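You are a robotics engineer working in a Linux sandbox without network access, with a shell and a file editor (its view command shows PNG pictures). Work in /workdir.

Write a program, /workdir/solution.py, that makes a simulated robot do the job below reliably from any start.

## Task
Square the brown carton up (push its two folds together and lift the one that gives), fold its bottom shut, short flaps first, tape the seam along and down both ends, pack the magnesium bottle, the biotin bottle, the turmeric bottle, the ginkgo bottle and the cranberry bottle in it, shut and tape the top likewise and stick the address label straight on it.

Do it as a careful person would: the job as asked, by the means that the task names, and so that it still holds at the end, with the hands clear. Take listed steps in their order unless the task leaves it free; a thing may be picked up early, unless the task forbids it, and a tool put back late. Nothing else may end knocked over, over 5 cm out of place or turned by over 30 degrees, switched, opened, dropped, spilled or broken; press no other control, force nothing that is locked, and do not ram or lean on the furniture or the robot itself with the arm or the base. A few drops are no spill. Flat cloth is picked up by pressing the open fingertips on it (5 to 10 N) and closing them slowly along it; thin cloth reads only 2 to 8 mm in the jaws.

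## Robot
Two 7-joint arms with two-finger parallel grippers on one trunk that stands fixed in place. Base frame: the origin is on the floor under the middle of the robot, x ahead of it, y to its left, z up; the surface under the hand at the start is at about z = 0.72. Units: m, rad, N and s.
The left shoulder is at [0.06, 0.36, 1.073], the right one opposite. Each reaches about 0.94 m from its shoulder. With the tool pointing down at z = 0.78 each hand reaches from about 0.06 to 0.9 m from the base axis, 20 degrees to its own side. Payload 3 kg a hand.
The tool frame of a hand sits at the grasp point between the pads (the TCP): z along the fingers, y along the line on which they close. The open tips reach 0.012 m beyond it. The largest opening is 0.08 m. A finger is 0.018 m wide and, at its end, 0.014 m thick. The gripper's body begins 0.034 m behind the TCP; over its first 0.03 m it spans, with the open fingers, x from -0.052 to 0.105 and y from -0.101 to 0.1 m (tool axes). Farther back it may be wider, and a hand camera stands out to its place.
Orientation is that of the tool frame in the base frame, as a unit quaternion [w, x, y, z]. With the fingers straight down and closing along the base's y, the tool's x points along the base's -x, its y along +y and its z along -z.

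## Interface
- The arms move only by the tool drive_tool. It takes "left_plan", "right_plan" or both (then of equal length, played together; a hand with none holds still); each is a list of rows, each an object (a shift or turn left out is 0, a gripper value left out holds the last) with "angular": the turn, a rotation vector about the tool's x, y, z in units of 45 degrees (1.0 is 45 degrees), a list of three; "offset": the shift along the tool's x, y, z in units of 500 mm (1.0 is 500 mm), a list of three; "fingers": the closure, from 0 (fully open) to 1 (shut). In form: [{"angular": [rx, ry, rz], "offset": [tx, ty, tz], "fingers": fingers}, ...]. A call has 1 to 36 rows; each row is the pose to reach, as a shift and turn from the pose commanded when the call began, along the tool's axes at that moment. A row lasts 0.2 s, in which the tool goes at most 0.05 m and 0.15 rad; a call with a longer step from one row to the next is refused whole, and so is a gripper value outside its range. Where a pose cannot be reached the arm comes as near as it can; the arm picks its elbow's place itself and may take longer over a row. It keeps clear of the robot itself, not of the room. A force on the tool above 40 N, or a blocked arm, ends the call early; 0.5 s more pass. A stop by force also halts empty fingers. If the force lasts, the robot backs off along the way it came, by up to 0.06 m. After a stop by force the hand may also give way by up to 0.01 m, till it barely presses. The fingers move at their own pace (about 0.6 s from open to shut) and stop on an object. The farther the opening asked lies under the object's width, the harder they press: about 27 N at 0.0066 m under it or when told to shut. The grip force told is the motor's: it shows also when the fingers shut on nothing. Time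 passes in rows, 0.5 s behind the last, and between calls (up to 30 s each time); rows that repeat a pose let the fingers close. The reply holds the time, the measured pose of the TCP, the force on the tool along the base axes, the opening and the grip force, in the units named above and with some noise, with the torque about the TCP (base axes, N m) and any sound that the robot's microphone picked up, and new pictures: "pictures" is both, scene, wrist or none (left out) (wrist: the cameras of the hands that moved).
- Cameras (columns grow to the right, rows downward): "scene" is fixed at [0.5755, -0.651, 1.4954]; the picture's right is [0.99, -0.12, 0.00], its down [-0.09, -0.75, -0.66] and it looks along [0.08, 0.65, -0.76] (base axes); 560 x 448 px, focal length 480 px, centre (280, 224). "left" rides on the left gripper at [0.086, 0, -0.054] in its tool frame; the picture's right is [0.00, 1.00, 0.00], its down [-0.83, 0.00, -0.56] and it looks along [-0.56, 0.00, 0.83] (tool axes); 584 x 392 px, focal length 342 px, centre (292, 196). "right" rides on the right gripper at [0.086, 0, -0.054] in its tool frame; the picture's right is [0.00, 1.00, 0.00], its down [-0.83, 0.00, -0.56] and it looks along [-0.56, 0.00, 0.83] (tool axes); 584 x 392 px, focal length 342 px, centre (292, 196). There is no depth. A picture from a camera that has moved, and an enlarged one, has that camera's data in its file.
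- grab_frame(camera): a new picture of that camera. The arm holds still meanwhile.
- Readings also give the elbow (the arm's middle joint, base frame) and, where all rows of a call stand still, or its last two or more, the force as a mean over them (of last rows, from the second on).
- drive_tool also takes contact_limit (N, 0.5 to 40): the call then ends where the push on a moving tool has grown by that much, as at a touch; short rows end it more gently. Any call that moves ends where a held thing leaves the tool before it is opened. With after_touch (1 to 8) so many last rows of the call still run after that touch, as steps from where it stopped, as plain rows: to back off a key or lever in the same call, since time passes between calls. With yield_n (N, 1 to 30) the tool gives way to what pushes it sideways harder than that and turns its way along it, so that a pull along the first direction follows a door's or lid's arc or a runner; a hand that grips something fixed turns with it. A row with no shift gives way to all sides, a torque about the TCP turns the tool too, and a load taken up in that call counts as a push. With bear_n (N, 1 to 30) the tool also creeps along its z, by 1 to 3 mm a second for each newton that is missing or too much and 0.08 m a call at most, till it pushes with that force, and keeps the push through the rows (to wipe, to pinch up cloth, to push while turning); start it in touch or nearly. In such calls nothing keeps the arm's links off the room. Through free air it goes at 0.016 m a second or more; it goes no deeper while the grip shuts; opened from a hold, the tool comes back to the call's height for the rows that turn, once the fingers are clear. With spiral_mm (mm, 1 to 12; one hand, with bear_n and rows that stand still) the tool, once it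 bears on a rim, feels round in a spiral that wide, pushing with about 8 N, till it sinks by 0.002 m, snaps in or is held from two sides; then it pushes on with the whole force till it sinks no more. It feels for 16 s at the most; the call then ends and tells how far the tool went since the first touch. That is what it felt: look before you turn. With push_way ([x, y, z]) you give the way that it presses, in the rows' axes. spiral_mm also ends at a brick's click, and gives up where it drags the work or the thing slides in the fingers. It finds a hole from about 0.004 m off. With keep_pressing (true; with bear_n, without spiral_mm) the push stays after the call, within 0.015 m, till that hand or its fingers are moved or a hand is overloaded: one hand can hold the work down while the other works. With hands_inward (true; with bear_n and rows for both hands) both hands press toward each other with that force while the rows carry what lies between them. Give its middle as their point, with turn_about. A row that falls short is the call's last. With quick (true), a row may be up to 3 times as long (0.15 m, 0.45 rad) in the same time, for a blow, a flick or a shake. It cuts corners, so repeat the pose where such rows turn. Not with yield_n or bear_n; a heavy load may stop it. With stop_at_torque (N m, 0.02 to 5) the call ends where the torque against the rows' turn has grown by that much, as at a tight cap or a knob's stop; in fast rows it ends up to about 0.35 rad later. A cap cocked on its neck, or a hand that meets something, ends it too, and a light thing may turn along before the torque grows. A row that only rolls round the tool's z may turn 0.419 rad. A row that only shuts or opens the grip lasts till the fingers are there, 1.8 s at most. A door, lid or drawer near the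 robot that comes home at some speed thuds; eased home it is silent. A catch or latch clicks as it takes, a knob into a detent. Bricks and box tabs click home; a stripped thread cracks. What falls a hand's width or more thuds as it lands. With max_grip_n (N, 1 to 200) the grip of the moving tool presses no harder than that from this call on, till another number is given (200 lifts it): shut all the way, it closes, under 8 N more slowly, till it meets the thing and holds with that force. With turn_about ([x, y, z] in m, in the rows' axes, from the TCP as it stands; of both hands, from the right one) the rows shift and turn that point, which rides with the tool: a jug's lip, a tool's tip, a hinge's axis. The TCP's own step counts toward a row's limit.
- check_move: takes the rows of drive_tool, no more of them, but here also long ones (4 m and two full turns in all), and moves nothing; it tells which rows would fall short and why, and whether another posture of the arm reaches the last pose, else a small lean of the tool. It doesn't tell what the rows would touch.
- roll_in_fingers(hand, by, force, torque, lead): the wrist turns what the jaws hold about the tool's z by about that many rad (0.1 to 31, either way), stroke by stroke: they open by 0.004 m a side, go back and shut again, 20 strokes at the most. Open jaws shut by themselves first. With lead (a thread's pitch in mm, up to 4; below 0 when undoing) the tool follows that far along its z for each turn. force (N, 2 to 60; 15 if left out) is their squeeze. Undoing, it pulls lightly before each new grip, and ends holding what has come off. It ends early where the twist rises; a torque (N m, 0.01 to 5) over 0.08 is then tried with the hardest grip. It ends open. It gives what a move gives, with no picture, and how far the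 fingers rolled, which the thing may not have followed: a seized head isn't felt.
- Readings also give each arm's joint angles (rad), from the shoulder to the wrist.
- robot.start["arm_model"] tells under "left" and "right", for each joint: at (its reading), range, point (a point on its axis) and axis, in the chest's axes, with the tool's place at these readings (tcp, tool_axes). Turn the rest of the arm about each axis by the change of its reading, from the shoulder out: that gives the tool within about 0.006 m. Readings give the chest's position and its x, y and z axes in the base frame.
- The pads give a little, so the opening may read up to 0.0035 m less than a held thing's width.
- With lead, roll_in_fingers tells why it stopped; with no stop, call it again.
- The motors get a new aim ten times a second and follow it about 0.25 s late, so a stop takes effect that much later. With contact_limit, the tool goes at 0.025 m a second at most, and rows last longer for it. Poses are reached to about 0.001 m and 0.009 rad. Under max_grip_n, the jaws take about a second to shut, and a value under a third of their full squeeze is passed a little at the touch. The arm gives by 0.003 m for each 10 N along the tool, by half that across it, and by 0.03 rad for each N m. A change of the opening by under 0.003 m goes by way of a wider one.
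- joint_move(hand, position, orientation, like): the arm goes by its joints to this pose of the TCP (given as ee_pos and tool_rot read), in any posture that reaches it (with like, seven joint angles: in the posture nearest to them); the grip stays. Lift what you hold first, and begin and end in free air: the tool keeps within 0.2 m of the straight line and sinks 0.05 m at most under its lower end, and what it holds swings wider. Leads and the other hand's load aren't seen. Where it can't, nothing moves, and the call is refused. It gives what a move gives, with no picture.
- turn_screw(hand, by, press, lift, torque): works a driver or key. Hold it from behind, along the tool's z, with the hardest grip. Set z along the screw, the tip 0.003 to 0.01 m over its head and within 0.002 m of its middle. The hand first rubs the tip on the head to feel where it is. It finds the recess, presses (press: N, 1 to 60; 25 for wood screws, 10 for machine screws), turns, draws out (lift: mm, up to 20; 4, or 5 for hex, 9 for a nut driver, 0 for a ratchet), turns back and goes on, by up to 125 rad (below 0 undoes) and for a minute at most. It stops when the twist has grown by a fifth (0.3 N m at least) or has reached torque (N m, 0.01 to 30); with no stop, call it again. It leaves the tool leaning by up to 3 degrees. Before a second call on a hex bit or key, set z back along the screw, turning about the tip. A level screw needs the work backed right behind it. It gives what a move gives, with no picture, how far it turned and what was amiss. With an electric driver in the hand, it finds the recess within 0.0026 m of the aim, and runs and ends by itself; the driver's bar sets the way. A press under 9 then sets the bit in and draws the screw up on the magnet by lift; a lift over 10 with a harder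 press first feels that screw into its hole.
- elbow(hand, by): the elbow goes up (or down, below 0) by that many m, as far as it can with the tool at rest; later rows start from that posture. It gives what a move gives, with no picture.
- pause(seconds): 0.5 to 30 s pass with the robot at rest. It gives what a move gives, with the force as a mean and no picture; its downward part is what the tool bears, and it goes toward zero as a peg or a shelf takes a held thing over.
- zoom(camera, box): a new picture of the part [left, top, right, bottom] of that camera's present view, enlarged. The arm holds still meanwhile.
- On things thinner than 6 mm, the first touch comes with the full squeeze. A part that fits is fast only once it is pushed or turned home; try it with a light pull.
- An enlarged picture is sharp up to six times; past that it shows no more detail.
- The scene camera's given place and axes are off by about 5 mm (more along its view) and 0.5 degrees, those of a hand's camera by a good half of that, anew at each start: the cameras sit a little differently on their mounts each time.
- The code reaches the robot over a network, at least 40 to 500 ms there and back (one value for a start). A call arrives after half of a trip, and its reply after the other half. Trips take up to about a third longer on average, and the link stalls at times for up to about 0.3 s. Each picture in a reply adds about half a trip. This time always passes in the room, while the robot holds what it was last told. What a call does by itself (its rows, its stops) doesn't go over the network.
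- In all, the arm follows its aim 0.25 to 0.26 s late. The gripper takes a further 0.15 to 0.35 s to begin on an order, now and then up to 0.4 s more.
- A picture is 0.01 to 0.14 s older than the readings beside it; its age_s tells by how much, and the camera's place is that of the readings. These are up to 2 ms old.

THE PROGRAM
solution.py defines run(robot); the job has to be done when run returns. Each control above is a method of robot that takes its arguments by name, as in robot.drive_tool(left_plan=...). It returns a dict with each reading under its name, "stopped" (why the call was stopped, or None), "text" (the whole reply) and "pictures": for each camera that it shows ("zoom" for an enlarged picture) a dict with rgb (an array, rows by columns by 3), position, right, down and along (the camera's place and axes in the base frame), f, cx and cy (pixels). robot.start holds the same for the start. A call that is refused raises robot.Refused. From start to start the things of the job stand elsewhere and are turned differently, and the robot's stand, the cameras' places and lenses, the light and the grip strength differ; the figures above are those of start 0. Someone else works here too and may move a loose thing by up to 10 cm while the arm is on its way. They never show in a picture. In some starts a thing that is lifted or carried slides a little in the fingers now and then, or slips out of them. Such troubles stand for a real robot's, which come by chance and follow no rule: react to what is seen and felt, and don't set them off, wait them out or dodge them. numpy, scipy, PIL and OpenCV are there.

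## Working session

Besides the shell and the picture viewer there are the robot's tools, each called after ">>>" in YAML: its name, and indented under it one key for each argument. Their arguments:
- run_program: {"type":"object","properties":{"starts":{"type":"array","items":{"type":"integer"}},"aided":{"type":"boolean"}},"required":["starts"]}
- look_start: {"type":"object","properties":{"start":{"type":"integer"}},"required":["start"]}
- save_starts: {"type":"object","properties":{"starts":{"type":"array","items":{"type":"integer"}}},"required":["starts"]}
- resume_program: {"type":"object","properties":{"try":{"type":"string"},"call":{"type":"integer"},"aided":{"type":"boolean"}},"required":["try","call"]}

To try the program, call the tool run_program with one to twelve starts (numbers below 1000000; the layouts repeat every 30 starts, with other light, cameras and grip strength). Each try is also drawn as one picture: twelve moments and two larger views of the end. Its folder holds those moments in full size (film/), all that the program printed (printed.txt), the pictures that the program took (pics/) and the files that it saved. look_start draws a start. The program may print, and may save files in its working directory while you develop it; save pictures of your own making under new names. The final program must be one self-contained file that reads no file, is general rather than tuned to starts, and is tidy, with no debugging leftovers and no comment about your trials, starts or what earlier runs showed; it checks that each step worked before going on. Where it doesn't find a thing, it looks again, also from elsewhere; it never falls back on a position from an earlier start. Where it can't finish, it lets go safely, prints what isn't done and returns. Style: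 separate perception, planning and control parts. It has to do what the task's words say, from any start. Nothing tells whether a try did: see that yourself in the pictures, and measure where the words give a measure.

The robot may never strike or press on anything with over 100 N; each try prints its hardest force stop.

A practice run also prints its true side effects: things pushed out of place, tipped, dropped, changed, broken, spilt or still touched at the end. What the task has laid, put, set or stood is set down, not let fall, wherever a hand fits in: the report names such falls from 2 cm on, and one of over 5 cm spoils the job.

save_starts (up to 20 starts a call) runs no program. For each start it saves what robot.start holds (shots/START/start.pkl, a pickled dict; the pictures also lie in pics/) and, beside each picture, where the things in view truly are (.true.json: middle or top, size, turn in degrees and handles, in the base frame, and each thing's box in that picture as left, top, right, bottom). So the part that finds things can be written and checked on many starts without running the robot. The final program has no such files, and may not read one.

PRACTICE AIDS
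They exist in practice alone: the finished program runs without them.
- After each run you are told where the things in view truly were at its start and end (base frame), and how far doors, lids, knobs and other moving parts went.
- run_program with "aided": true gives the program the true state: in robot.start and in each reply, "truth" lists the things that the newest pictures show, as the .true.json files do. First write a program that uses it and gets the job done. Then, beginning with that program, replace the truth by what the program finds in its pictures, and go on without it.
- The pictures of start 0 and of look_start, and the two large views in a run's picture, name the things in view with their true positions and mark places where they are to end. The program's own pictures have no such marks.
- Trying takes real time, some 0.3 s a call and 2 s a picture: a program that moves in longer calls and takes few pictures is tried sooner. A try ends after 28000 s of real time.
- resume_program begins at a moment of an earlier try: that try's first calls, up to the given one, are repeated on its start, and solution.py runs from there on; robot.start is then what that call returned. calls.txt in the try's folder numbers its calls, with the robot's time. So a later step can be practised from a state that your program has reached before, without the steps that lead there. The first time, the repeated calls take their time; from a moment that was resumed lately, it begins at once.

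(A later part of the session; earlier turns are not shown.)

```bash
cd /workdir; for r in 041 042 046 047 048 049 050 053 054; do echo "#### $r"; sed -n '/^def main/,$p' runs/${r}_*/solution.py; done
```

```text
#### 041
def main(b):
    Rg=rot(Z,10)@DOWN; g=A(0.779,-0.428,0.749)+rot(Z,10)@A(-0.045,-0.017,0.003)
    b.go(right=[(A(0.5,-0.4,1.1),gunpose(Z,-X,90)[1]),(A(0.6,-0.43,1.0),DOWN),(g+0.08*Z,Rg),(g+0.012*Z,)]); b.rep('',['right'])
    b.go(right=(g-0.004*Z,),step=0.004,contact_limit=3); ft(b,'right','down')
    b.grip('right',0.05); b.go(right=[(g+0.1*Z,),(A(0.6,-0.4,1.05),)])
    T=tr(b.snap('scene','s0')); log(T.get('red tape gun'))
    c=A(0,0,0); c[:2]=T['brown carton inside']['top'][:2]; yaw=T['brown carton inside']['yaw']+180; C=rot(Z,yaw)
    G0=c+C@A(-0.06,0,0.88)
    def hand(h,G,C,d):
        R=C@rot(Y,-40)@RH(h,12); return (G+C@Y*S[h]*(0.0785+d)-R@A(0.009,0,0.012),R,0.04)
    b.jmove('left',A(0.55,0.12,1.05),hand('left',G0,C,0)[1],like=[0.04,0.66,0.41,1.99,1.78,0.97,0.0])
    b.jmove('right',A(0.55,-0.36,1.05),hand('right',G0,C,0)[1],like=[-0.667,0.638,0.632,2.165,1.273,1.1,0.069])
    b.go(**{h:[hand(h,G0+0.05*Z,C,0.03),hand(h,G0,C,0.02)] for h in S})
    for d in (0.004,0.0,-0.002,-0.004,-0.005):
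        b.go(**{h:hand(h,G0,C,d) for h in S},step=0.004); st(b,'sq%.3f'%d)
    G1=A(0.72,-0.18,0.72+0.1085+0.06)
    def way(k):
        t=np.radians(90*k); low=0.16*np.cos(t)+0.1685*np.sin(t)
        G=G0+(G1-G0)*k; G[2]=0.72+low+0.01
        return G,rot(Z,yaw*(1-k))@rot(Y,90*k)
    for ks in ([0],np.linspace(0,0.5,7)[1:],np.linspace(0.5,1,7)[1:]):
        b.go(**{h:[hand(h,*way(k),-0.005) for k in ks] for h in S},step=0.02); T=st(b,'roll'); log(T.get('brown carton'))
    b.snap('scene','s1')
    b.go(**{h:hand(h,G1-0.001*Z,rot(Y,90),-0.005) for h in S},step=0.004); st(b,'set')
    b.go(**{h:[hand(h,G1,rot(Y,90),0.004),hand(h,G1,rot(Y,90),0.02),hand(h,G1+0.15*Z,rot(Y,90),0.03)] for h in S},step=0.02); st(b,'off')
    b.go(right=(A(0.6,-0.38,1.08),),left=(A(0.55,0.05,1.1),))
    b.jmove('left',A(0.5,-0.1,1.0),RL(0,0),like=[0.86,0.77,0.08,1.86,-2.18,1.31,-0.45])
    T=tr(b.snap('scene','s2')); b.snap('left','l2')
    for t in T.values():
        if 'carton' in t['name']: log(t['name'],t.get('centre'),t.get('now'))
#### 042
def main(b):
    P=A(0.5745,-0.108,0.8285)
    b.go(left=[(P-0.05*X,RL(0,0),0.04),(P,)],step=0.02); b.grip('left',0.0); ft(b,'left','pinch')
    def way(k):
        t=np.radians(90*k); return A(P[0]+(0.68-P[0])*k,P[1]+0.04*k,0.72+0.176*np.sin(t)+0.1085*np.cos(t)),RL(0,90*k)
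    for ks in (np.linspace(0,0.5,7)[1:],np.linspace(0.5,1,7)[1:]):
        b.go(left=[way(k) for k in ks],step=0.02); T=st(b,'up'); log(T.get('brown carton'))
    b.snap('scene','s0')
    p0=way(1)[0]; c=p0-0.0768*Y; c2=A(0.65,-0.12,c[2])
    b.go(left=[(c+(c2-c)*k+rot(Z,90*k)@(p0-c)+0.003*Z*(k<1),RL(-90*k,90)) for k in np.linspace(0,1,8)]); T=st(b,'turned'); b.rep('',['left'])
    b.snap('scene','s1')
    p,R=b.cmd['left']; H=A(p[0],p[1],0.8345)
    b.go(left=(p,R,0.02))
    for a in (10,20,30,45,60,75):
        b.go(left=(H+rot(Y,-a)@(p-H),rot(Y,-a)@R,0.0),step=0.01); T=st(b,'out%d'%a); log(b.last['left_ft_torque'])
        if b.last['stopped']: break
    b.grip('left',0.06); st(b,'rel'); b.snap('scene','s2')
#### 046
def main(b):
    c=A(0.625,-0.125,0.833)
    p,R=b.cmd['left']; P=A(c[0],c[1]+0.0768,p[2])
    b.go(left=[(p+0.003*Z,),(P+0.003*Z,),(P,)],step=0.02); b.grip('left',0.03); st(b,'moved')
    RV={'left':RL(-90,90),'right':RL(90,90)}
    b.go(left=[(P+0.06*Z,),(A(0.62,0.03,1.0),RV['left'],0.0)])
    b.jmove('right',A(0.62,-0.32,1.02),RV['right'],like=[-0.3,0.7,0.3,1.6,0.2,1.0,-1.5])
    T=tr(b.snap('scene','s0')); c[:2]=T['brown carton inside']['top'][:2]
    def pose(h,a,r=0.058):
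        s=S[h]; lean=np.interp(a,[0,40,70],[15,15,0]); a=np.radians(a)
        e=c+s*Y*(0.075+r*np.sin(a))+Z*r*np.cos(a)
        w=np.clip((np.pi/2-a)/0.3,-1,1); R=rot(X,-s*lean)@RV[h]
        return (e-R@A(0.009*w,0,0.012),R,0.0)
    b.go(**{h:[(pose(h,-14)[0]+0.05*Z,pose(h,-14)[1],0.0),pose(h,-14)] for h in S}); b.rep()
    for a in (0,20,40,60,80,100,115,130,140,150,160,168):
        b.go(**{h:pose(h,a) for h in S},step=0.006); T=st(b,'out%d'%a)
        if b.last['stopped'] or np.linalg.norm(b.force('left'))>15: break
    b.go(**{h:[pose(h,k) for k in (a-20,a-40,a-60,a-80,70)] for h in S},step=0.01); st(b,'back')
    b.go(**{h:(b.cmd[h][0]+0.12*Z,) for h in S}); st(b,'free')
    b.go(right=(A(0.5,-0.42,1.08),DOWN),left=(A(0.6,0.15,1.0),DOWN,0.08)); T=tr(b.snap('scene','s1'))
    c[:2]=T['brown carton inside']['top'][:2]; C=rot(Z,T['brown carton inside']['yaw']+180); log(T['brown carton inside'])
    for name,(dx,dy),yaw,lean in (('magnesium',(0,0),-45,0),('biotin',(0.05,-0.028),0,8),('turmeric',(0.05,0.03),0,8),('ginkgo',(-0.05,-0.029),180,8),('cranberry',(-0.05,0.029),180,8)):
        t=T[name+' bottle']; top=A(*t['centre'][:2],t['foot_top_z'][1]); H=top[2]-0.72
        R0=rot(Y,-lean)@DOWN
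        b.go(left=[(A(top[0],top[1],0.93),R0,0.07),(top+0.02*Z,)]); b.go(left=(top-0.001*Z,),step=0.01)
        b.grip('left',0.0); g=b.gap('left'); ft(b,'left','grip')
        b.go(left=(A(top[0],top[1],1.02),)); ft(b,'left',name)
        P=c+C@A(dx,dy,0); P[2]=0.7275+H; R=C@rot(Z,yaw)@R0
        b.go(left=[(A(0.6,0.0,1.02),rot(Z,yaw/2)@R0),(A(P[0],P[1],1.02),R),(P+0.012*Z,)])
        b.go(left=(P-0.008*Z,),step=0.004,contact_limit=3); b.rep('set',['left']); st(b,'')
        b.snap('scene','p_'+name)
        b.grip('left',g+0.008); b.go(left=[(A(P[0],P[1],0.97),),(A(0.6,0.05,1.0),rot(Z,yaw/2)@DOWN),(A(0.6,0.15,1.0),DOWN)]); st(b,'out')
    b.go(left=campose(A(0.55,-0.1,1.08),c,up=(1,0,0)) ) if 0 else None
    T=tr(b.snap('scene','s2'))
    for n,t in T.items():
        if 'bottle' in n: log(n,t['centre'],t['tilt'])
#### 047
def main(b):
    c=A(0.625,-0.125,0.833)
    T=tr(b.snap('scene','s1'))
    c[:2]=T['brown carton inside']['top'][:2]; C=rot(Z,T['brown carton inside']['yaw']); log(T['brown carton inside'])
    BT={'magnesium':(0.625,0.125,0.808),'biotin':(0.655,0.21,0.796),'turmeric':(0.715,0.125,0.806),'ginkgo':(0.755,0.21,0.802),'cranberry':(0.805,0.125,0.804)}
    for name,(dx,dy),yaw,lean in (('magnesium',(0,0),-45,0),('biotin',(0.05,-0.028),0,8),('turmeric',(0.05,0.03),0,8),('ginkgo',(-0.05,-0.029),-180,8),('cranberry',(-0.05,0.029),-180,8)):
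        top=A(*BT[name]); H=top[2]-0.72
        R0=rot(Y,-lean)@DOWN
        b.go(left=[(A(top[0],top[1],0.93),R0,0.07),(top+0.02*Z,)]); b.go(left=(top-0.001*Z,),step=0.01)
        b.grip('left',0.0); g=b.gap('left'); ft(b,'left','grip')
        b.go(left=(A(top[0],top[1],1.02),)); ft(b,'left',name)
        P=c+C@A(dx,dy,0); P[2]=0.7275+H; R=C@rot(Z,yaw)@R0
        b.go(left=[(A(0.6,0.0,1.02),rot(Z,yaw/2)@R0),(A(P[0],P[1],1.02),R),(P+0.012*Z,)])
        b.go(left=(P-0.008*Z,),step=0.004,contact_limit=3); b.rep('set',['left']); st(b,'')
        b.snap('scene','p_'+name)
        b.grip('left',g+0.008); b.go(left=[(A(P[0],P[1],0.97),),(A(0.6,0.05,1.0),rot(Z,yaw/2)@DOWN),(A(0.6,0.15,1.0),DOWN)]); st(b,'out')
    T=tr(b.snap('scene','s2'))
    for n,t in T.items():
        if 'bottle' in n: log(n,t['centre'],t['tilt'])
#### 048
def main(b):
    T=tr(b.snap('scene','s0')); c=A(0,0,0.833)
    c[:2]=T['brown carton inside']['top'][:2]; C=rot(Z,T['brown carton inside']['yaw'])
    W=lambda p,R,g=None:(c+C@p,C@R,g)
    def tipat(h,p,tau,g): R=RH(h,tau); return W(p-R@A(-0.009,0,0.012),R,g)
    def short(h,e,al,g,side,r=0.06):
        t=np.radians(al); K=A(e*(0.1068-r*np.sin(t)+0.0034*np.cos(t)),S[h]*0.04,-0.004+r*np.cos(t)+0.0034*np.sin(t))
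        return tipat(h,K+X*side,40,g)
    def long(h,al,r=0.055):
        t=np.radians(al); R=RH(h,np.interp(al,[-90,0,60],[20,25,35])); s=S[h]
        d=A(0,-s*np.sin(t),np.cos(t)); n=A(0,s*np.cos(t),np.sin(t))
        return W(s*Y*0.0768+r*d+n*(0.0034+0.009*abs(R[:,0]@n))-0.012*R[:,2],R,0.06)
    up=lambda w,d:(w[0]+d,)+w[1:]
    hold=tipat('left',A(-0.02,0.066,0.0),40,0.04)
    b.jmove('left',A(0.6,0.1,1.02),hold[1],like=[0.08,0.46,0.17,1.82,1.38,1.12,0.94])
    w=short('right',1,-15,0.0,0.014)
    b.jmove('right',A(0.65,-0.3,1.02),w[1],like=[-0.65,0.51,0.53,1.82,0.99,1.34,0.93])
    b.go(left=[up(hold,0.05*Z),hold],right=[up(w,0.06*Z),w]); press(b,'left',14); st(b,'hold'); b.rep()
    for lo,hi in ((-15,30),(30,60),(60,92)):
        b.go(right=[short('right',1,a,0.0,0.014,np.interp(a,[30,90],[0.06,0.05])) for a in np.linspace(lo,hi,5)],step=0.008); st(b,'far%d'%hi)
    press(b,'right',12); st(b,'pressed'); b.rep('',['right']); b.snap('scene','s1')
    w=short('left',-1,-15,0.08,0.04)
    b.go(left=[up(hold,0.1*Z),up(w,0.05*Z),w]); st(b,'pre')
    for lo,hi in ((-15,30),(30,60),(60,92)):
        b.go(left=[short('left',-1,a,0.08,0.04,np.interp(a,[30,90],[0.06,0.066])) for a in np.linspace(lo,hi,5)],step=0.008); st(b,'near%d'%hi)
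    press(b,'left',14); st(b,'pressed'); b.rep('',['left']); b.snap('scene','s2')
    w=long('right',-108)
    b.go(right=[(b.cmd['right'][0]+A(0,-0.03,0.04),),up(w,A(0,-0.05,0.07)),up(w,A(0,-0.05,0)),w]); st(b,'under'); b.snap('scene','s3')
    for lo,hi in ((-108,-50),(-50,0),(0,45),(45,90)):
        b.go(right=[long('right',a) for a in np.linspace(lo,hi,6)],step=0.008); st(b,'rl%d'%hi)
    press(b,'right',14); st(b,'pressed')
    w=long('left',-108)
    b.go(left=[(b.cmd['left'][0]+A(0,0.03,0.04),),up(w,A(0,0.05,0.07)),up(w,A(0,0.05,0)),w]); st(b,'under'); b.snap('scene','s4')
    for lo,hi in ((-108,-50),(-50,0),(0,45),(45,90)):
        b.go(left=[long('left',a) for a in np.linspace(lo,hi,6)],step=0.008); st(b,'ll%d'%hi)
    b.go(**{h:[long(h,k) for k in (75,55,35,15,-5)] for h in S},step=0.01); T=st(b,'free')
    b.snap('scene','s5')
    for n,t in T.items():
        if 'bottle' in n: log(n,t['centre'],t['tilt'])
#### 049
def main(b):
    c=A(0.626,-0.1155,0.833); C=rot(Z,1)
    W=lambda p,R,g=None:(c+C@p,C@R,g)
    def long(h,al,x,g,r=0.055):
        t=np.radians(al); R=RH(h,np.interp(al,[-90,0,60],[20,25,35])); s=S[h]
        d=A(0,-s*np.sin(t),np.cos(t)); n=A(0,s*np.cos(t),np.sin(t))
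        return W(x*X+s*Y*0.0768+r*d+n*(0.0034+0.009*abs(R[:,0]@n))-0.012*R[:,2],R,g)
    w=long('right',-108,0.085,0)
    b.go(right=[(b.cmd['right'][0]+A(0,-0.03,0.04),),up(w,A(0,-0.05,0.07)),up(w,A(0,-0.05,0)),w]); st(b,'under')
    b.go(right=[long('right',a,0.085,0) for a in np.linspace(-108,86,20)],step=0.01); st(b,'rl')
    press(b,'right',14); st(b,'pressed')
    w=long('left',-108,-0.03,0.06)
    b.go(left=[(b.cmd['left'][0]+A(0,0.03,0.04),),up(w,A(0,0.05,0.07)),up(w,A(0,0.05,0)),w]); st(b,'under')
    b.go(left=[long('left',a,-0.03,0.06) for a in np.linspace(-108,86,20)],step=0.01); st(b,'ll')
    b.go(left=[long('left',k,-0.03,0.06) for k in (75,55,35,15,-5)],step=0.015); st(b,'free')
    R=RL(180,110)
    def sweep(al):
        t=np.radians(al); r=np.interp(al,[0,90],[0.055,0.037])
        K=A(-0.05,0.0768-r*np.sin(t)+0.0034*np.cos(t),r*np.cos(t)+0.0034*np.sin(t))
        return W(K-0.04*Y-R@A(0.009,0,0.012),R,0.08)
    w=sweep(-10)
    b.go(left=[(b.cmd['left'][0]+A(-0.02,0.03,0.07),),(w[0]+A(-0.02,0.04,0.09),RL(120,60)),up(w,0.06*Z),w]); st(b,'pre'); b.snap('scene','s0')
    for lo,hi in ((-10,45),(45,86)):
        b.go(left=[sweep(a) for a in np.linspace(lo,hi,6)],step=0.01); st(b,'sweep')
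    press(b,'left',20); st(b,'hold'); b.snap('scene','s1')
    b.go(right=[(b.cmd['right'][0]+A(0,-0.04,0.05),),(A(0.66,-0.36,1.0),)]); st(b,'away')
    Rg=rot(Z,10)@DOWN
    b.jmove('right',A(0.66,-0.42,1.0),Rg,like=[0,0.6,0,1.6,0,1.0,0]); T=tr(b.snap('scene','s2')); log(T.get('red tape gun'))
    g=A(0.779,-0.428,0.749)+rot(Z,10)@A(-0.045,-0.017,0.003)
    b.go(right=[(g+A(0,0,0.1),Rg,0.05),(g+A(0,0,0.02),Rg,0.05)])
    b.go(right=(g,),step=0.01)
    b.grip('right',0.0)
    b.go(right=[(g+0.05*Z,),(A(0.68,-0.45,1.03),),(A(0.70,-0.40,1.07),rot(Z,-90)@DOWN),(A(0.79,-0.28,1.10),gunpose(Z,-X,0)[1])]); b.rep('up',['right'])
    y=c[1]+0.002
    b.go(right=[gunpose(A(0.775,y,0.90),-X,0),gunpose(A(0.775,y,0.87),-X,0)]); b.rep('pre',['right']); ft(b,'right','free')
    b.snap('left','l0'); b.snap('right','r0'); b.snap('scene','s3')
#### 050
def main(b):
    c=A(0.629,-0.117,0.8347); C=rot(Z,1.5); L=0.1084; r=0.012; k=0.004
    G=lambda x,z,gam=0: gunpose(c+C@A(x,0,z),-C@X,gam)
    W=lambda p,R,g=None:(c+C@p,C@R,g)
    b.go(right=[G(L+0.04,0.03),G(L+0.04,-0.048),G(L+r+0.012,-0.048)])
    b.last=b.r.pause(seconds=1); log(b.last['text']); F0=b.force('right')*0+A(0,0,-4.3)
    b.go(right=G(L+r-0.012,-0.048),contact_limit=2.5,step=0.003)
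    p,R=b.cmd['right']; x=(C.T@(p+R@ROLLER-c))[0]; off=A(x-(L+r)-0.002,-0.0015); log('touch',off)
    def step(x,z,th,gam,want):
        nonlocal off
        n=A(np.cos(np.radians(th)),np.sin(np.radians(th)))
        w=G(x+off[0],z+off[1],gam); b.go(right=[w],step=0.008,turn=0.06)
        F=C.T@(b.force('right')-F0); f=F[[0,2]]@n
        off=off+n*np.clip((f-want)*(0.0004*abs(n[0])+0.0002*abs(n[1])),-0.002,0.002)
        log('%.3f %.3f th%d F %.1f t %.1f'%(x,z,th,f,F[[0,2]]@A(-n[1],n[0])),(off*1000).round(1),b.force('left'))
    for z in (-0.048,-0.048,-0.048,-0.036,-0.024,-0.012,-k): step(L+r,z,0,0,5.5)
    for th in (20,40,60,80): step(L-k+(r+k)*np.cos(np.radians(th)),-k+(r+k)*np.sin(np.radians(th)),th,0,5.5)
    for x in (0.098,0.09,0.075,0.06,0.045): step(x,r,90,0,7)
    p=b.cmd['left'][0]
    R=RL(90,25); tip=lambda z:W(A(0,0.058,z)-R@A(-0.009,0,0.012),R,0.08)
    b.go(left=[(p+0.04*Z,),(p+A(-0.01,0.1,0.07),),(p+A(-0.01,0.14,0.07),RL(120,60)),tip(0.04),tip(0.004)]); st(b,'side')
    press(b,'left',20,8); st(b,'hold')
    for x in np.linspace(0.045,-0.1,9): step(x,r,90,np.interp(-x,[-0.045,0.09],[0,70]),7)
    for th in (100,120,140,160,180): step(-L+k+(r+k)*np.cos(np.radians(th)),-k+(r+k)*np.sin(np.radians(th)),th,70,5.5)
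    for z in (-0.01,-0.02,-0.03,-0.04,-0.05,-0.06): step(-L-r,z,180,70,5.5)
    b.rep()
    b.go(right=[G(-L-0.05,-0.055,65),G(-L-0.08,0.0,60),G(-L-0.08,0.1,40)],step=0.01); st(b,'cut'); b.snap('left','l0')
    b.go(left=(b.cmd['left'][0]+A(0,0.05,0.08),)); st(b,'free')
    Rg=rot(Z,10)@DOWN; g=A(0.779,-0.428,0.749)+rot(Z,10)@A(-0.045,-0.017,0.003)
    b.go(right=[(A(0.5,-0.4,1.1),gunpose(Z,-X,90)[1]),(A(0.6,-0.43,1.0),DOWN),(g+0.08*Z,Rg),(g+0.012*Z,)])
    b.go(right=(g-0.004*Z,),step=0.004,contact_limit=3)
    b.grip('right',0.05); b.go(right=[(g+0.1*Z,),(A(0.5,-0.45,1.05),)]); tr(b.snap('scene','s0'))
    b.jmove('left',*campose(A(0.40,0.0,1.0),c-0.08*X)); b.r.pause(seconds=0.5); b.snap('left','l1')
#### 053
def main(b):
    R=LP(32); tip=A(0.888,0.165,0.795); P=tip-0.012*R[:,2]
    b.go(left=(b.cmd['left'][0]+A(0,0.15,0.1),))
    w=campose(A(0.79,-0.16,0.89),A(0.84,0.165,0.80)); b.jmove('right',A(0.72,-0.3,1.02),w[1],like=[0.24,1.0,0.22,1.1,0.67,0.6,-1.36]); b.go(right=[up(w,0.05*Z),w])
    b.jmove('left',A(0.7,0.165,0.92),R,like=[0.04,0.8,0.24,1.6,-2.0,0.4,0.4]); b.rep('',['left'])
    b.go(left=[(P-0.06*R[:,2],R,0.04),(P,)],step=0.02); b.snap('right','r0',[172,116,412,277]); b.snap('left','l0')
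    b.grip('left',0.0); lab(b,'s0'); b.snap('right','r1',[172,116,412,277])
    for k,d in enumerate((A(-0.02,0,0.005),A(-0.06,0,0.015),A(-0.11,0,0.03),A(-0.14,0,0.08))):
        b.go(left=(P+d,),step=0.01); lab(b,'s%d'%(k+1)); b.snap('right','r%d'%(k+2))
    b.snap('left','l1')
#### 054
def main(b):
    c=A(0.629,-0.114,0.8347); C=rot(Z,2)
    w=campose(A(0.63,-0.42,0.89),A(0.63,-0.15,0.86))
    b.go(right=[(A(0.68,-0.3,1.0),),w])
    E=A(0.05,-0.034,0)
    def at(beta,pitch,dz=0):
        t=np.radians(beta); R=LP(pitch)
        H=E+0.075*A(-np.cos(t),0,np.sin(t))+dz*Z
        return c+C@(H-0.034*R[:,2]),C@R
    b.go(left=[(A(0.66,0.1,0.98),),at(52,32,0.03)]); lab(b,'r0')
    b.go(left=at(52,32,0.0),step=0.01); lab(b,'r1')
    b.go(left=[at(be,p) for be,p in ((45,34),(35,37),(25,40))],step=0.01); lab(b,'r2')
    b.go(left=[at(be,p) for be,p in ((15,44),(7,48),(1,48))],step=0.01); lab(b,'r3')
    b.grip('left',0.012); lab(b,'r4')
    p,R=b.cmd['left']
    for k,d in enumerate((0.01,0.025,0.05)):
        b.go(left=(p-C@X*d+0.1*d*Z,),step=0.005); lab(b,'r%d'%(5+k))
    b.go(left=(p-C@X*0.08+0.08*Z,)); lab(b,'r8')
```

```bash
cd /workdir; cat dev/kin.py dev/off.py; cat mont.py; for r in 018 020 026 030 033 037 041 042 046 047 048 049 050 053 054; do echo "## $r $(wc -l < runs/${r}_start18/calls.txt) $(head -c 150 runs/${r}_start18/calls.txt | tr '\n' '|')"; done; ls runs/054_start18 runs/054_start18/film
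```

```text
class Arm:
    def __init__(s,model,chest):
        s.at=np.array(model['at']); s.lim=np.array(model['range']); s.pt=np.array(model['point'])+chest
        s.ax=np.array([unit(a) for a in model['axis']]); s.tcp=np.array(model['tcp'])+chest
        s.R0=Rot.from_matrix(np.array(model['tool_axes']).T).as_matrix()
    def fk(s,q):
        R=np.eye(3); t=np.zeros(3); P=[]; W=[]
        Rs=Rot.from_rotvec(s.ax*(np.asarray(q)-s.at)[:,None]).as_matrix()
        for i in range(7):
            P.append(R@s.pt[i]+t); W.append(R@s.ax[i])
            t=R@(s.pt[i]-Rs[i]@s.pt[i])+t; R=R@Rs[i]
        return R@s.tcp+t,R@s.R0,np.array(P),np.array(W)
    def ik(s,p,R,q0,n=80,margin=0.05,centre=0.0):
        q=np.array(q0,float); lo=s.lim[:,0]+margin; hi=s.lim[:,1]-margin
        for k in range(n):
            pp,RR,P,W=s.fk(q)
            e=np.r_[p-pp,0.3*Rot.from_matrix(R@RR.T).as_rotvec()]
            if np.linalg.norm(e)<2e-4 and (centre==0 or k>n//2): break
            J=np.vstack([np.cross(W,pp-P).T,0.3*W.T])
            Ji=J.T@np.linalg.inv(J@J.T+1e-4*np.eye(6))
            dq=Ji@e
            if centre:
                u=(q-(lo+hi)/2)/((hi-lo)/2)
                dq-=centre*(np.eye(7)-Ji@J)@(u**3)
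            dq*=min(1,0.3/np.abs(dq).max())
            q=np.clip(q+dq,lo,hi)
        return q,np.linalg.norm(e)
exec(open('/workdir/dev/lib0.py').read()); exec(open('/workdir/dev/kin.py').read())
np.set_printoptions(precision=3,suppress=True,linewidth=160)
def arms(n=18):
    st=pickle.load(open('/workdir/shots/%d/start.pkl'%n,'rb'))
    return st,{h:Arm(st['arm_model'][h],np.array(st['chest position'])) for h in ('left','right')}
def reach(arm,p,R,n=12,seed=0):
    rng=np.random.default_rng(seed); out=[]
    for k in range(n):
        q0=arm.at if k==0 else arm.lim[:,0]+(arm.lim[:,1]-arm.lim[:,0])*rng.uniform(0.15,0.85,7)
        q,e=arm.ik(p,R,q0,centre=0.05)
        out.append((e,q))
    ok=[q for e,q in out if e<1e-3]
    return ok if ok else min(e for e,q in out)
def track(arm,poses,q0,centre=0.02):
    q=np.array(q0); Q=[]
    for p,R in poses:
        q,e=arm.ik(p,R,q,n=30,centre=centre); Q.append(q)
        if e>2e-3: return None
    return np.array(Q)
def options(arm,poses,n=16):
    ok=reach(arm,*poses[0],n=n)
    if not isinstance(ok,list): print('  first pose short',round(ok,3)); return
    seen=[]
    for q in ok:
        if any(np.abs(q-s).max()<0.5 for s in seen): continue
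        seen.append(q); Q=track(arm,poses,q)
        if Q is None: print('  fail',q.round(2)); continue
        m=np.minimum(Q-arm.lim[:,0],arm.lim[:,1]-Q).min(0)
        print('  ok',q.round(2),'->',Q[-1].round(2),'margin %.2f j%d'%(m.min(),m.argmin()+1),'elbow',arm.fk(q)[2][3].round(2))
ROLLER=A(-0.1835,-0.034,0.003)
def gunpose(Pr,s,gam):
    g=np.radians(gam); u=-Z*np.cos(g)-s*np.sin(g); v=s*np.cos(g)-Z*np.sin(g)
    R=np.column_stack([-u,-v,np.cross(u,v)]); return Pr-R@ROLLER,R
import sys,glob,os
from PIL import Image, ImageDraw
# usage: mont.py rundir cols [scale=] names...   (name~ = rotate 180)
d=sys.argv[1]
if not os.path.isdir(d): d=sorted(glob.glob('runs/%03d_*'%int(d)))[0] if d!='L' else sorted(glob.glob('runs/*'))[-1]
cols=int(sys.argv[2]); sc=1.0; ns=[]
for a in sys.argv[3:]:
    if a.startswith('s='): sc=float(a[2:])
    else:
        r=a.endswith('~'); a=a.rstrip('~')
        fs=sorted(glob.glob(os.path.join(d,a+'.png')))
        ns+=[(f,r) for f in fs]
ims=[]
for f,r in ns:
    im=Image.open(f).convert('RGB')
    if r: im=im.rotate(180)
    if sc!=1: im=im.resize((int(im.width*sc),int(im.height*sc)),Image.LANCZOS)
    ImageDraw.Draw(im).text((3,3),os.path.basename(f)[:-4],fill='yellow'); ims.append(im)
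w=max(i.width for i in ims); h=max(i.height for i in ims)
M=Image.new('RGB',(w*min(cols,len(ims)),h*((len(ims)+cols-1)//cols)))
for i,im in enumerate(ims): M.paste(im,((i%cols)*w,(i//cols)*h))
M.save('viz/a.png'); print(d,M.size)
## 018 31 1 2.3 s drive_tool|2 4.5 s drive_tool|3 6.9 s drive_tool|4 8.4 s drive_tool|5 8.7 s grab_frame|6 12.4 s drive_tool|7 14.1 s drive_tool|8 15.7 s drive_
## 020 55 1 2.3 s drive_tool|2 4.5 s drive_tool|3 6.9 s drive_tool|4 8.4 s drive_tool|5 8.7 s grab_frame|6 12.4 s drive_tool|7 14.1 s drive_tool|8 15.7 s drive_
## 026 73 1 2.3 s drive_tool|2 4.5 s drive_tool|3 6.9 s drive_tool|4 8.4 s drive_tool|5 8.7 s grab_frame|6 12.4 s drive_tool|7 14.1 s drive_tool|8 15.7 s drive_
## 030 85 1 2.3 s drive_tool|2 4.5 s drive_tool|3 6.9 s drive_tool|4 8.4 s drive_tool|5 8.7 s grab_frame|6 12.4 s drive_tool|7 14.1 s drive_tool|8 15.7 s drive_
## 033 106 1 2.3 s drive_tool|2 4.5 s drive_tool|3 6.9 s drive_tool|4 8.4 s drive_tool|5 8.7 s grab_frame|6 12.4 s drive_tool|7 14.1 s drive_tool|8 15.7 s drive_
## 037 112 1 2.3 s drive_tool|2 4.5 s drive_tool|3 6.9 s drive_tool|4 8.4 s drive_tool|5 8.7 s grab_frame|6 12.4 s drive_tool|7 14.1 s drive_tool|8 15.7 s drive_
## 041 179 1 2.3 s drive_tool|2 4.5 s drive_tool|3 6.9 s drive_tool|4 8.4 s drive_tool|5 8.7 s grab_frame|6 12.4 s drive_tool|7 14.1 s drive_tool|8 15.7 s drive_
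## 042 196 1 2.3 s drive_tool|2 4.5 s drive_tool|3 6.9 s drive_tool|4 8.4 s drive_tool|5 8.7 s grab_frame|6 12.4 s drive_tool|7 14.1 s drive_tool|8 15.7 s drive_
## 046 214 1 2.3 s drive_tool|2 4.5 s drive_tool|3 6.9 s drive_tool|4 8.4 s drive_tool|5 8.7 s grab_frame|6 12.4 s drive_tool|7 14.1 s drive_tool|8 15.7 s drive_
## 047 264 1 2.3 s drive_tool|2 4.5 s drive_tool|3 6.9 s drive_tool|4 8.4 s drive_tool|5 8.7 s grab_frame|6 12.4 s drive_tool|7 14.1 s drive_tool|8 15.7 s drive_
## 048 295 1 2.3 s drive_tool|2 4.5 s drive_tool|3 6.9 s drive_tool|4 8.4 s drive_tool|5 8.7 s grab_frame|6 12.4 s drive_tool|7 14.1 s drive_tool|8 15.7 s drive_
## 049 305 1 2.3 s drive_tool|2 4.5 s drive_tool|3 6.9 s drive_tool|4 8.4 s drive_tool|5 8.7 s grab_frame|6 12.4 s drive_tool|7 14.1 s drive_tool|8 15.7 s drive_
## 050 354 1 2.3 s drive_tool|2 4.5 s drive_tool|3 6.9 s drive_tool|4 8.4 s drive_tool|5 8.7 s grab_frame|6 12.4 s drive_tool|7 14.1 s drive_tool|8 15.7 s drive_
## 053 377 1 2.3 s drive_tool|2 4.5 s drive_tool|3 6.9 s drive_tool|4 8.4 s drive_tool|5 8.7 s grab_frame|6 12.4 s drive_tool|7 14.1 s drive_tool|8 15.7 s drive_
## 054 396 1 2.3 s drive_tool|2 4.5 s drive_tool|3 6.9 s drive_tool|4 8.4 s drive_tool|5 8.7 s grab_frame|6 12.4 s drive_tool|7 14.1 s drive_tool|8 15.7 s drive_
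runs/054_start18:
calls.txt
film
film.png
log.txt
pics
printed.txt
r0.pkl
r0.png
r1.pkl
r1.png
r2.pkl
r2.png
r3.pkl
r3.png
r4.pkl
r4.png
r5.pkl
r5.png
r6.pkl
r6.png
r7.pkl
r7.png
r8.pkl
r8.png
solution.py

runs/054_start18/film:
00_718s.png
01_718s.png
02_718s.png
03_756s.png
04_756s.png
05_756s.png
06_756s.png
07_756s.png
08_756s.png
09_773s.png
10_773s.png
11_773s.png
```

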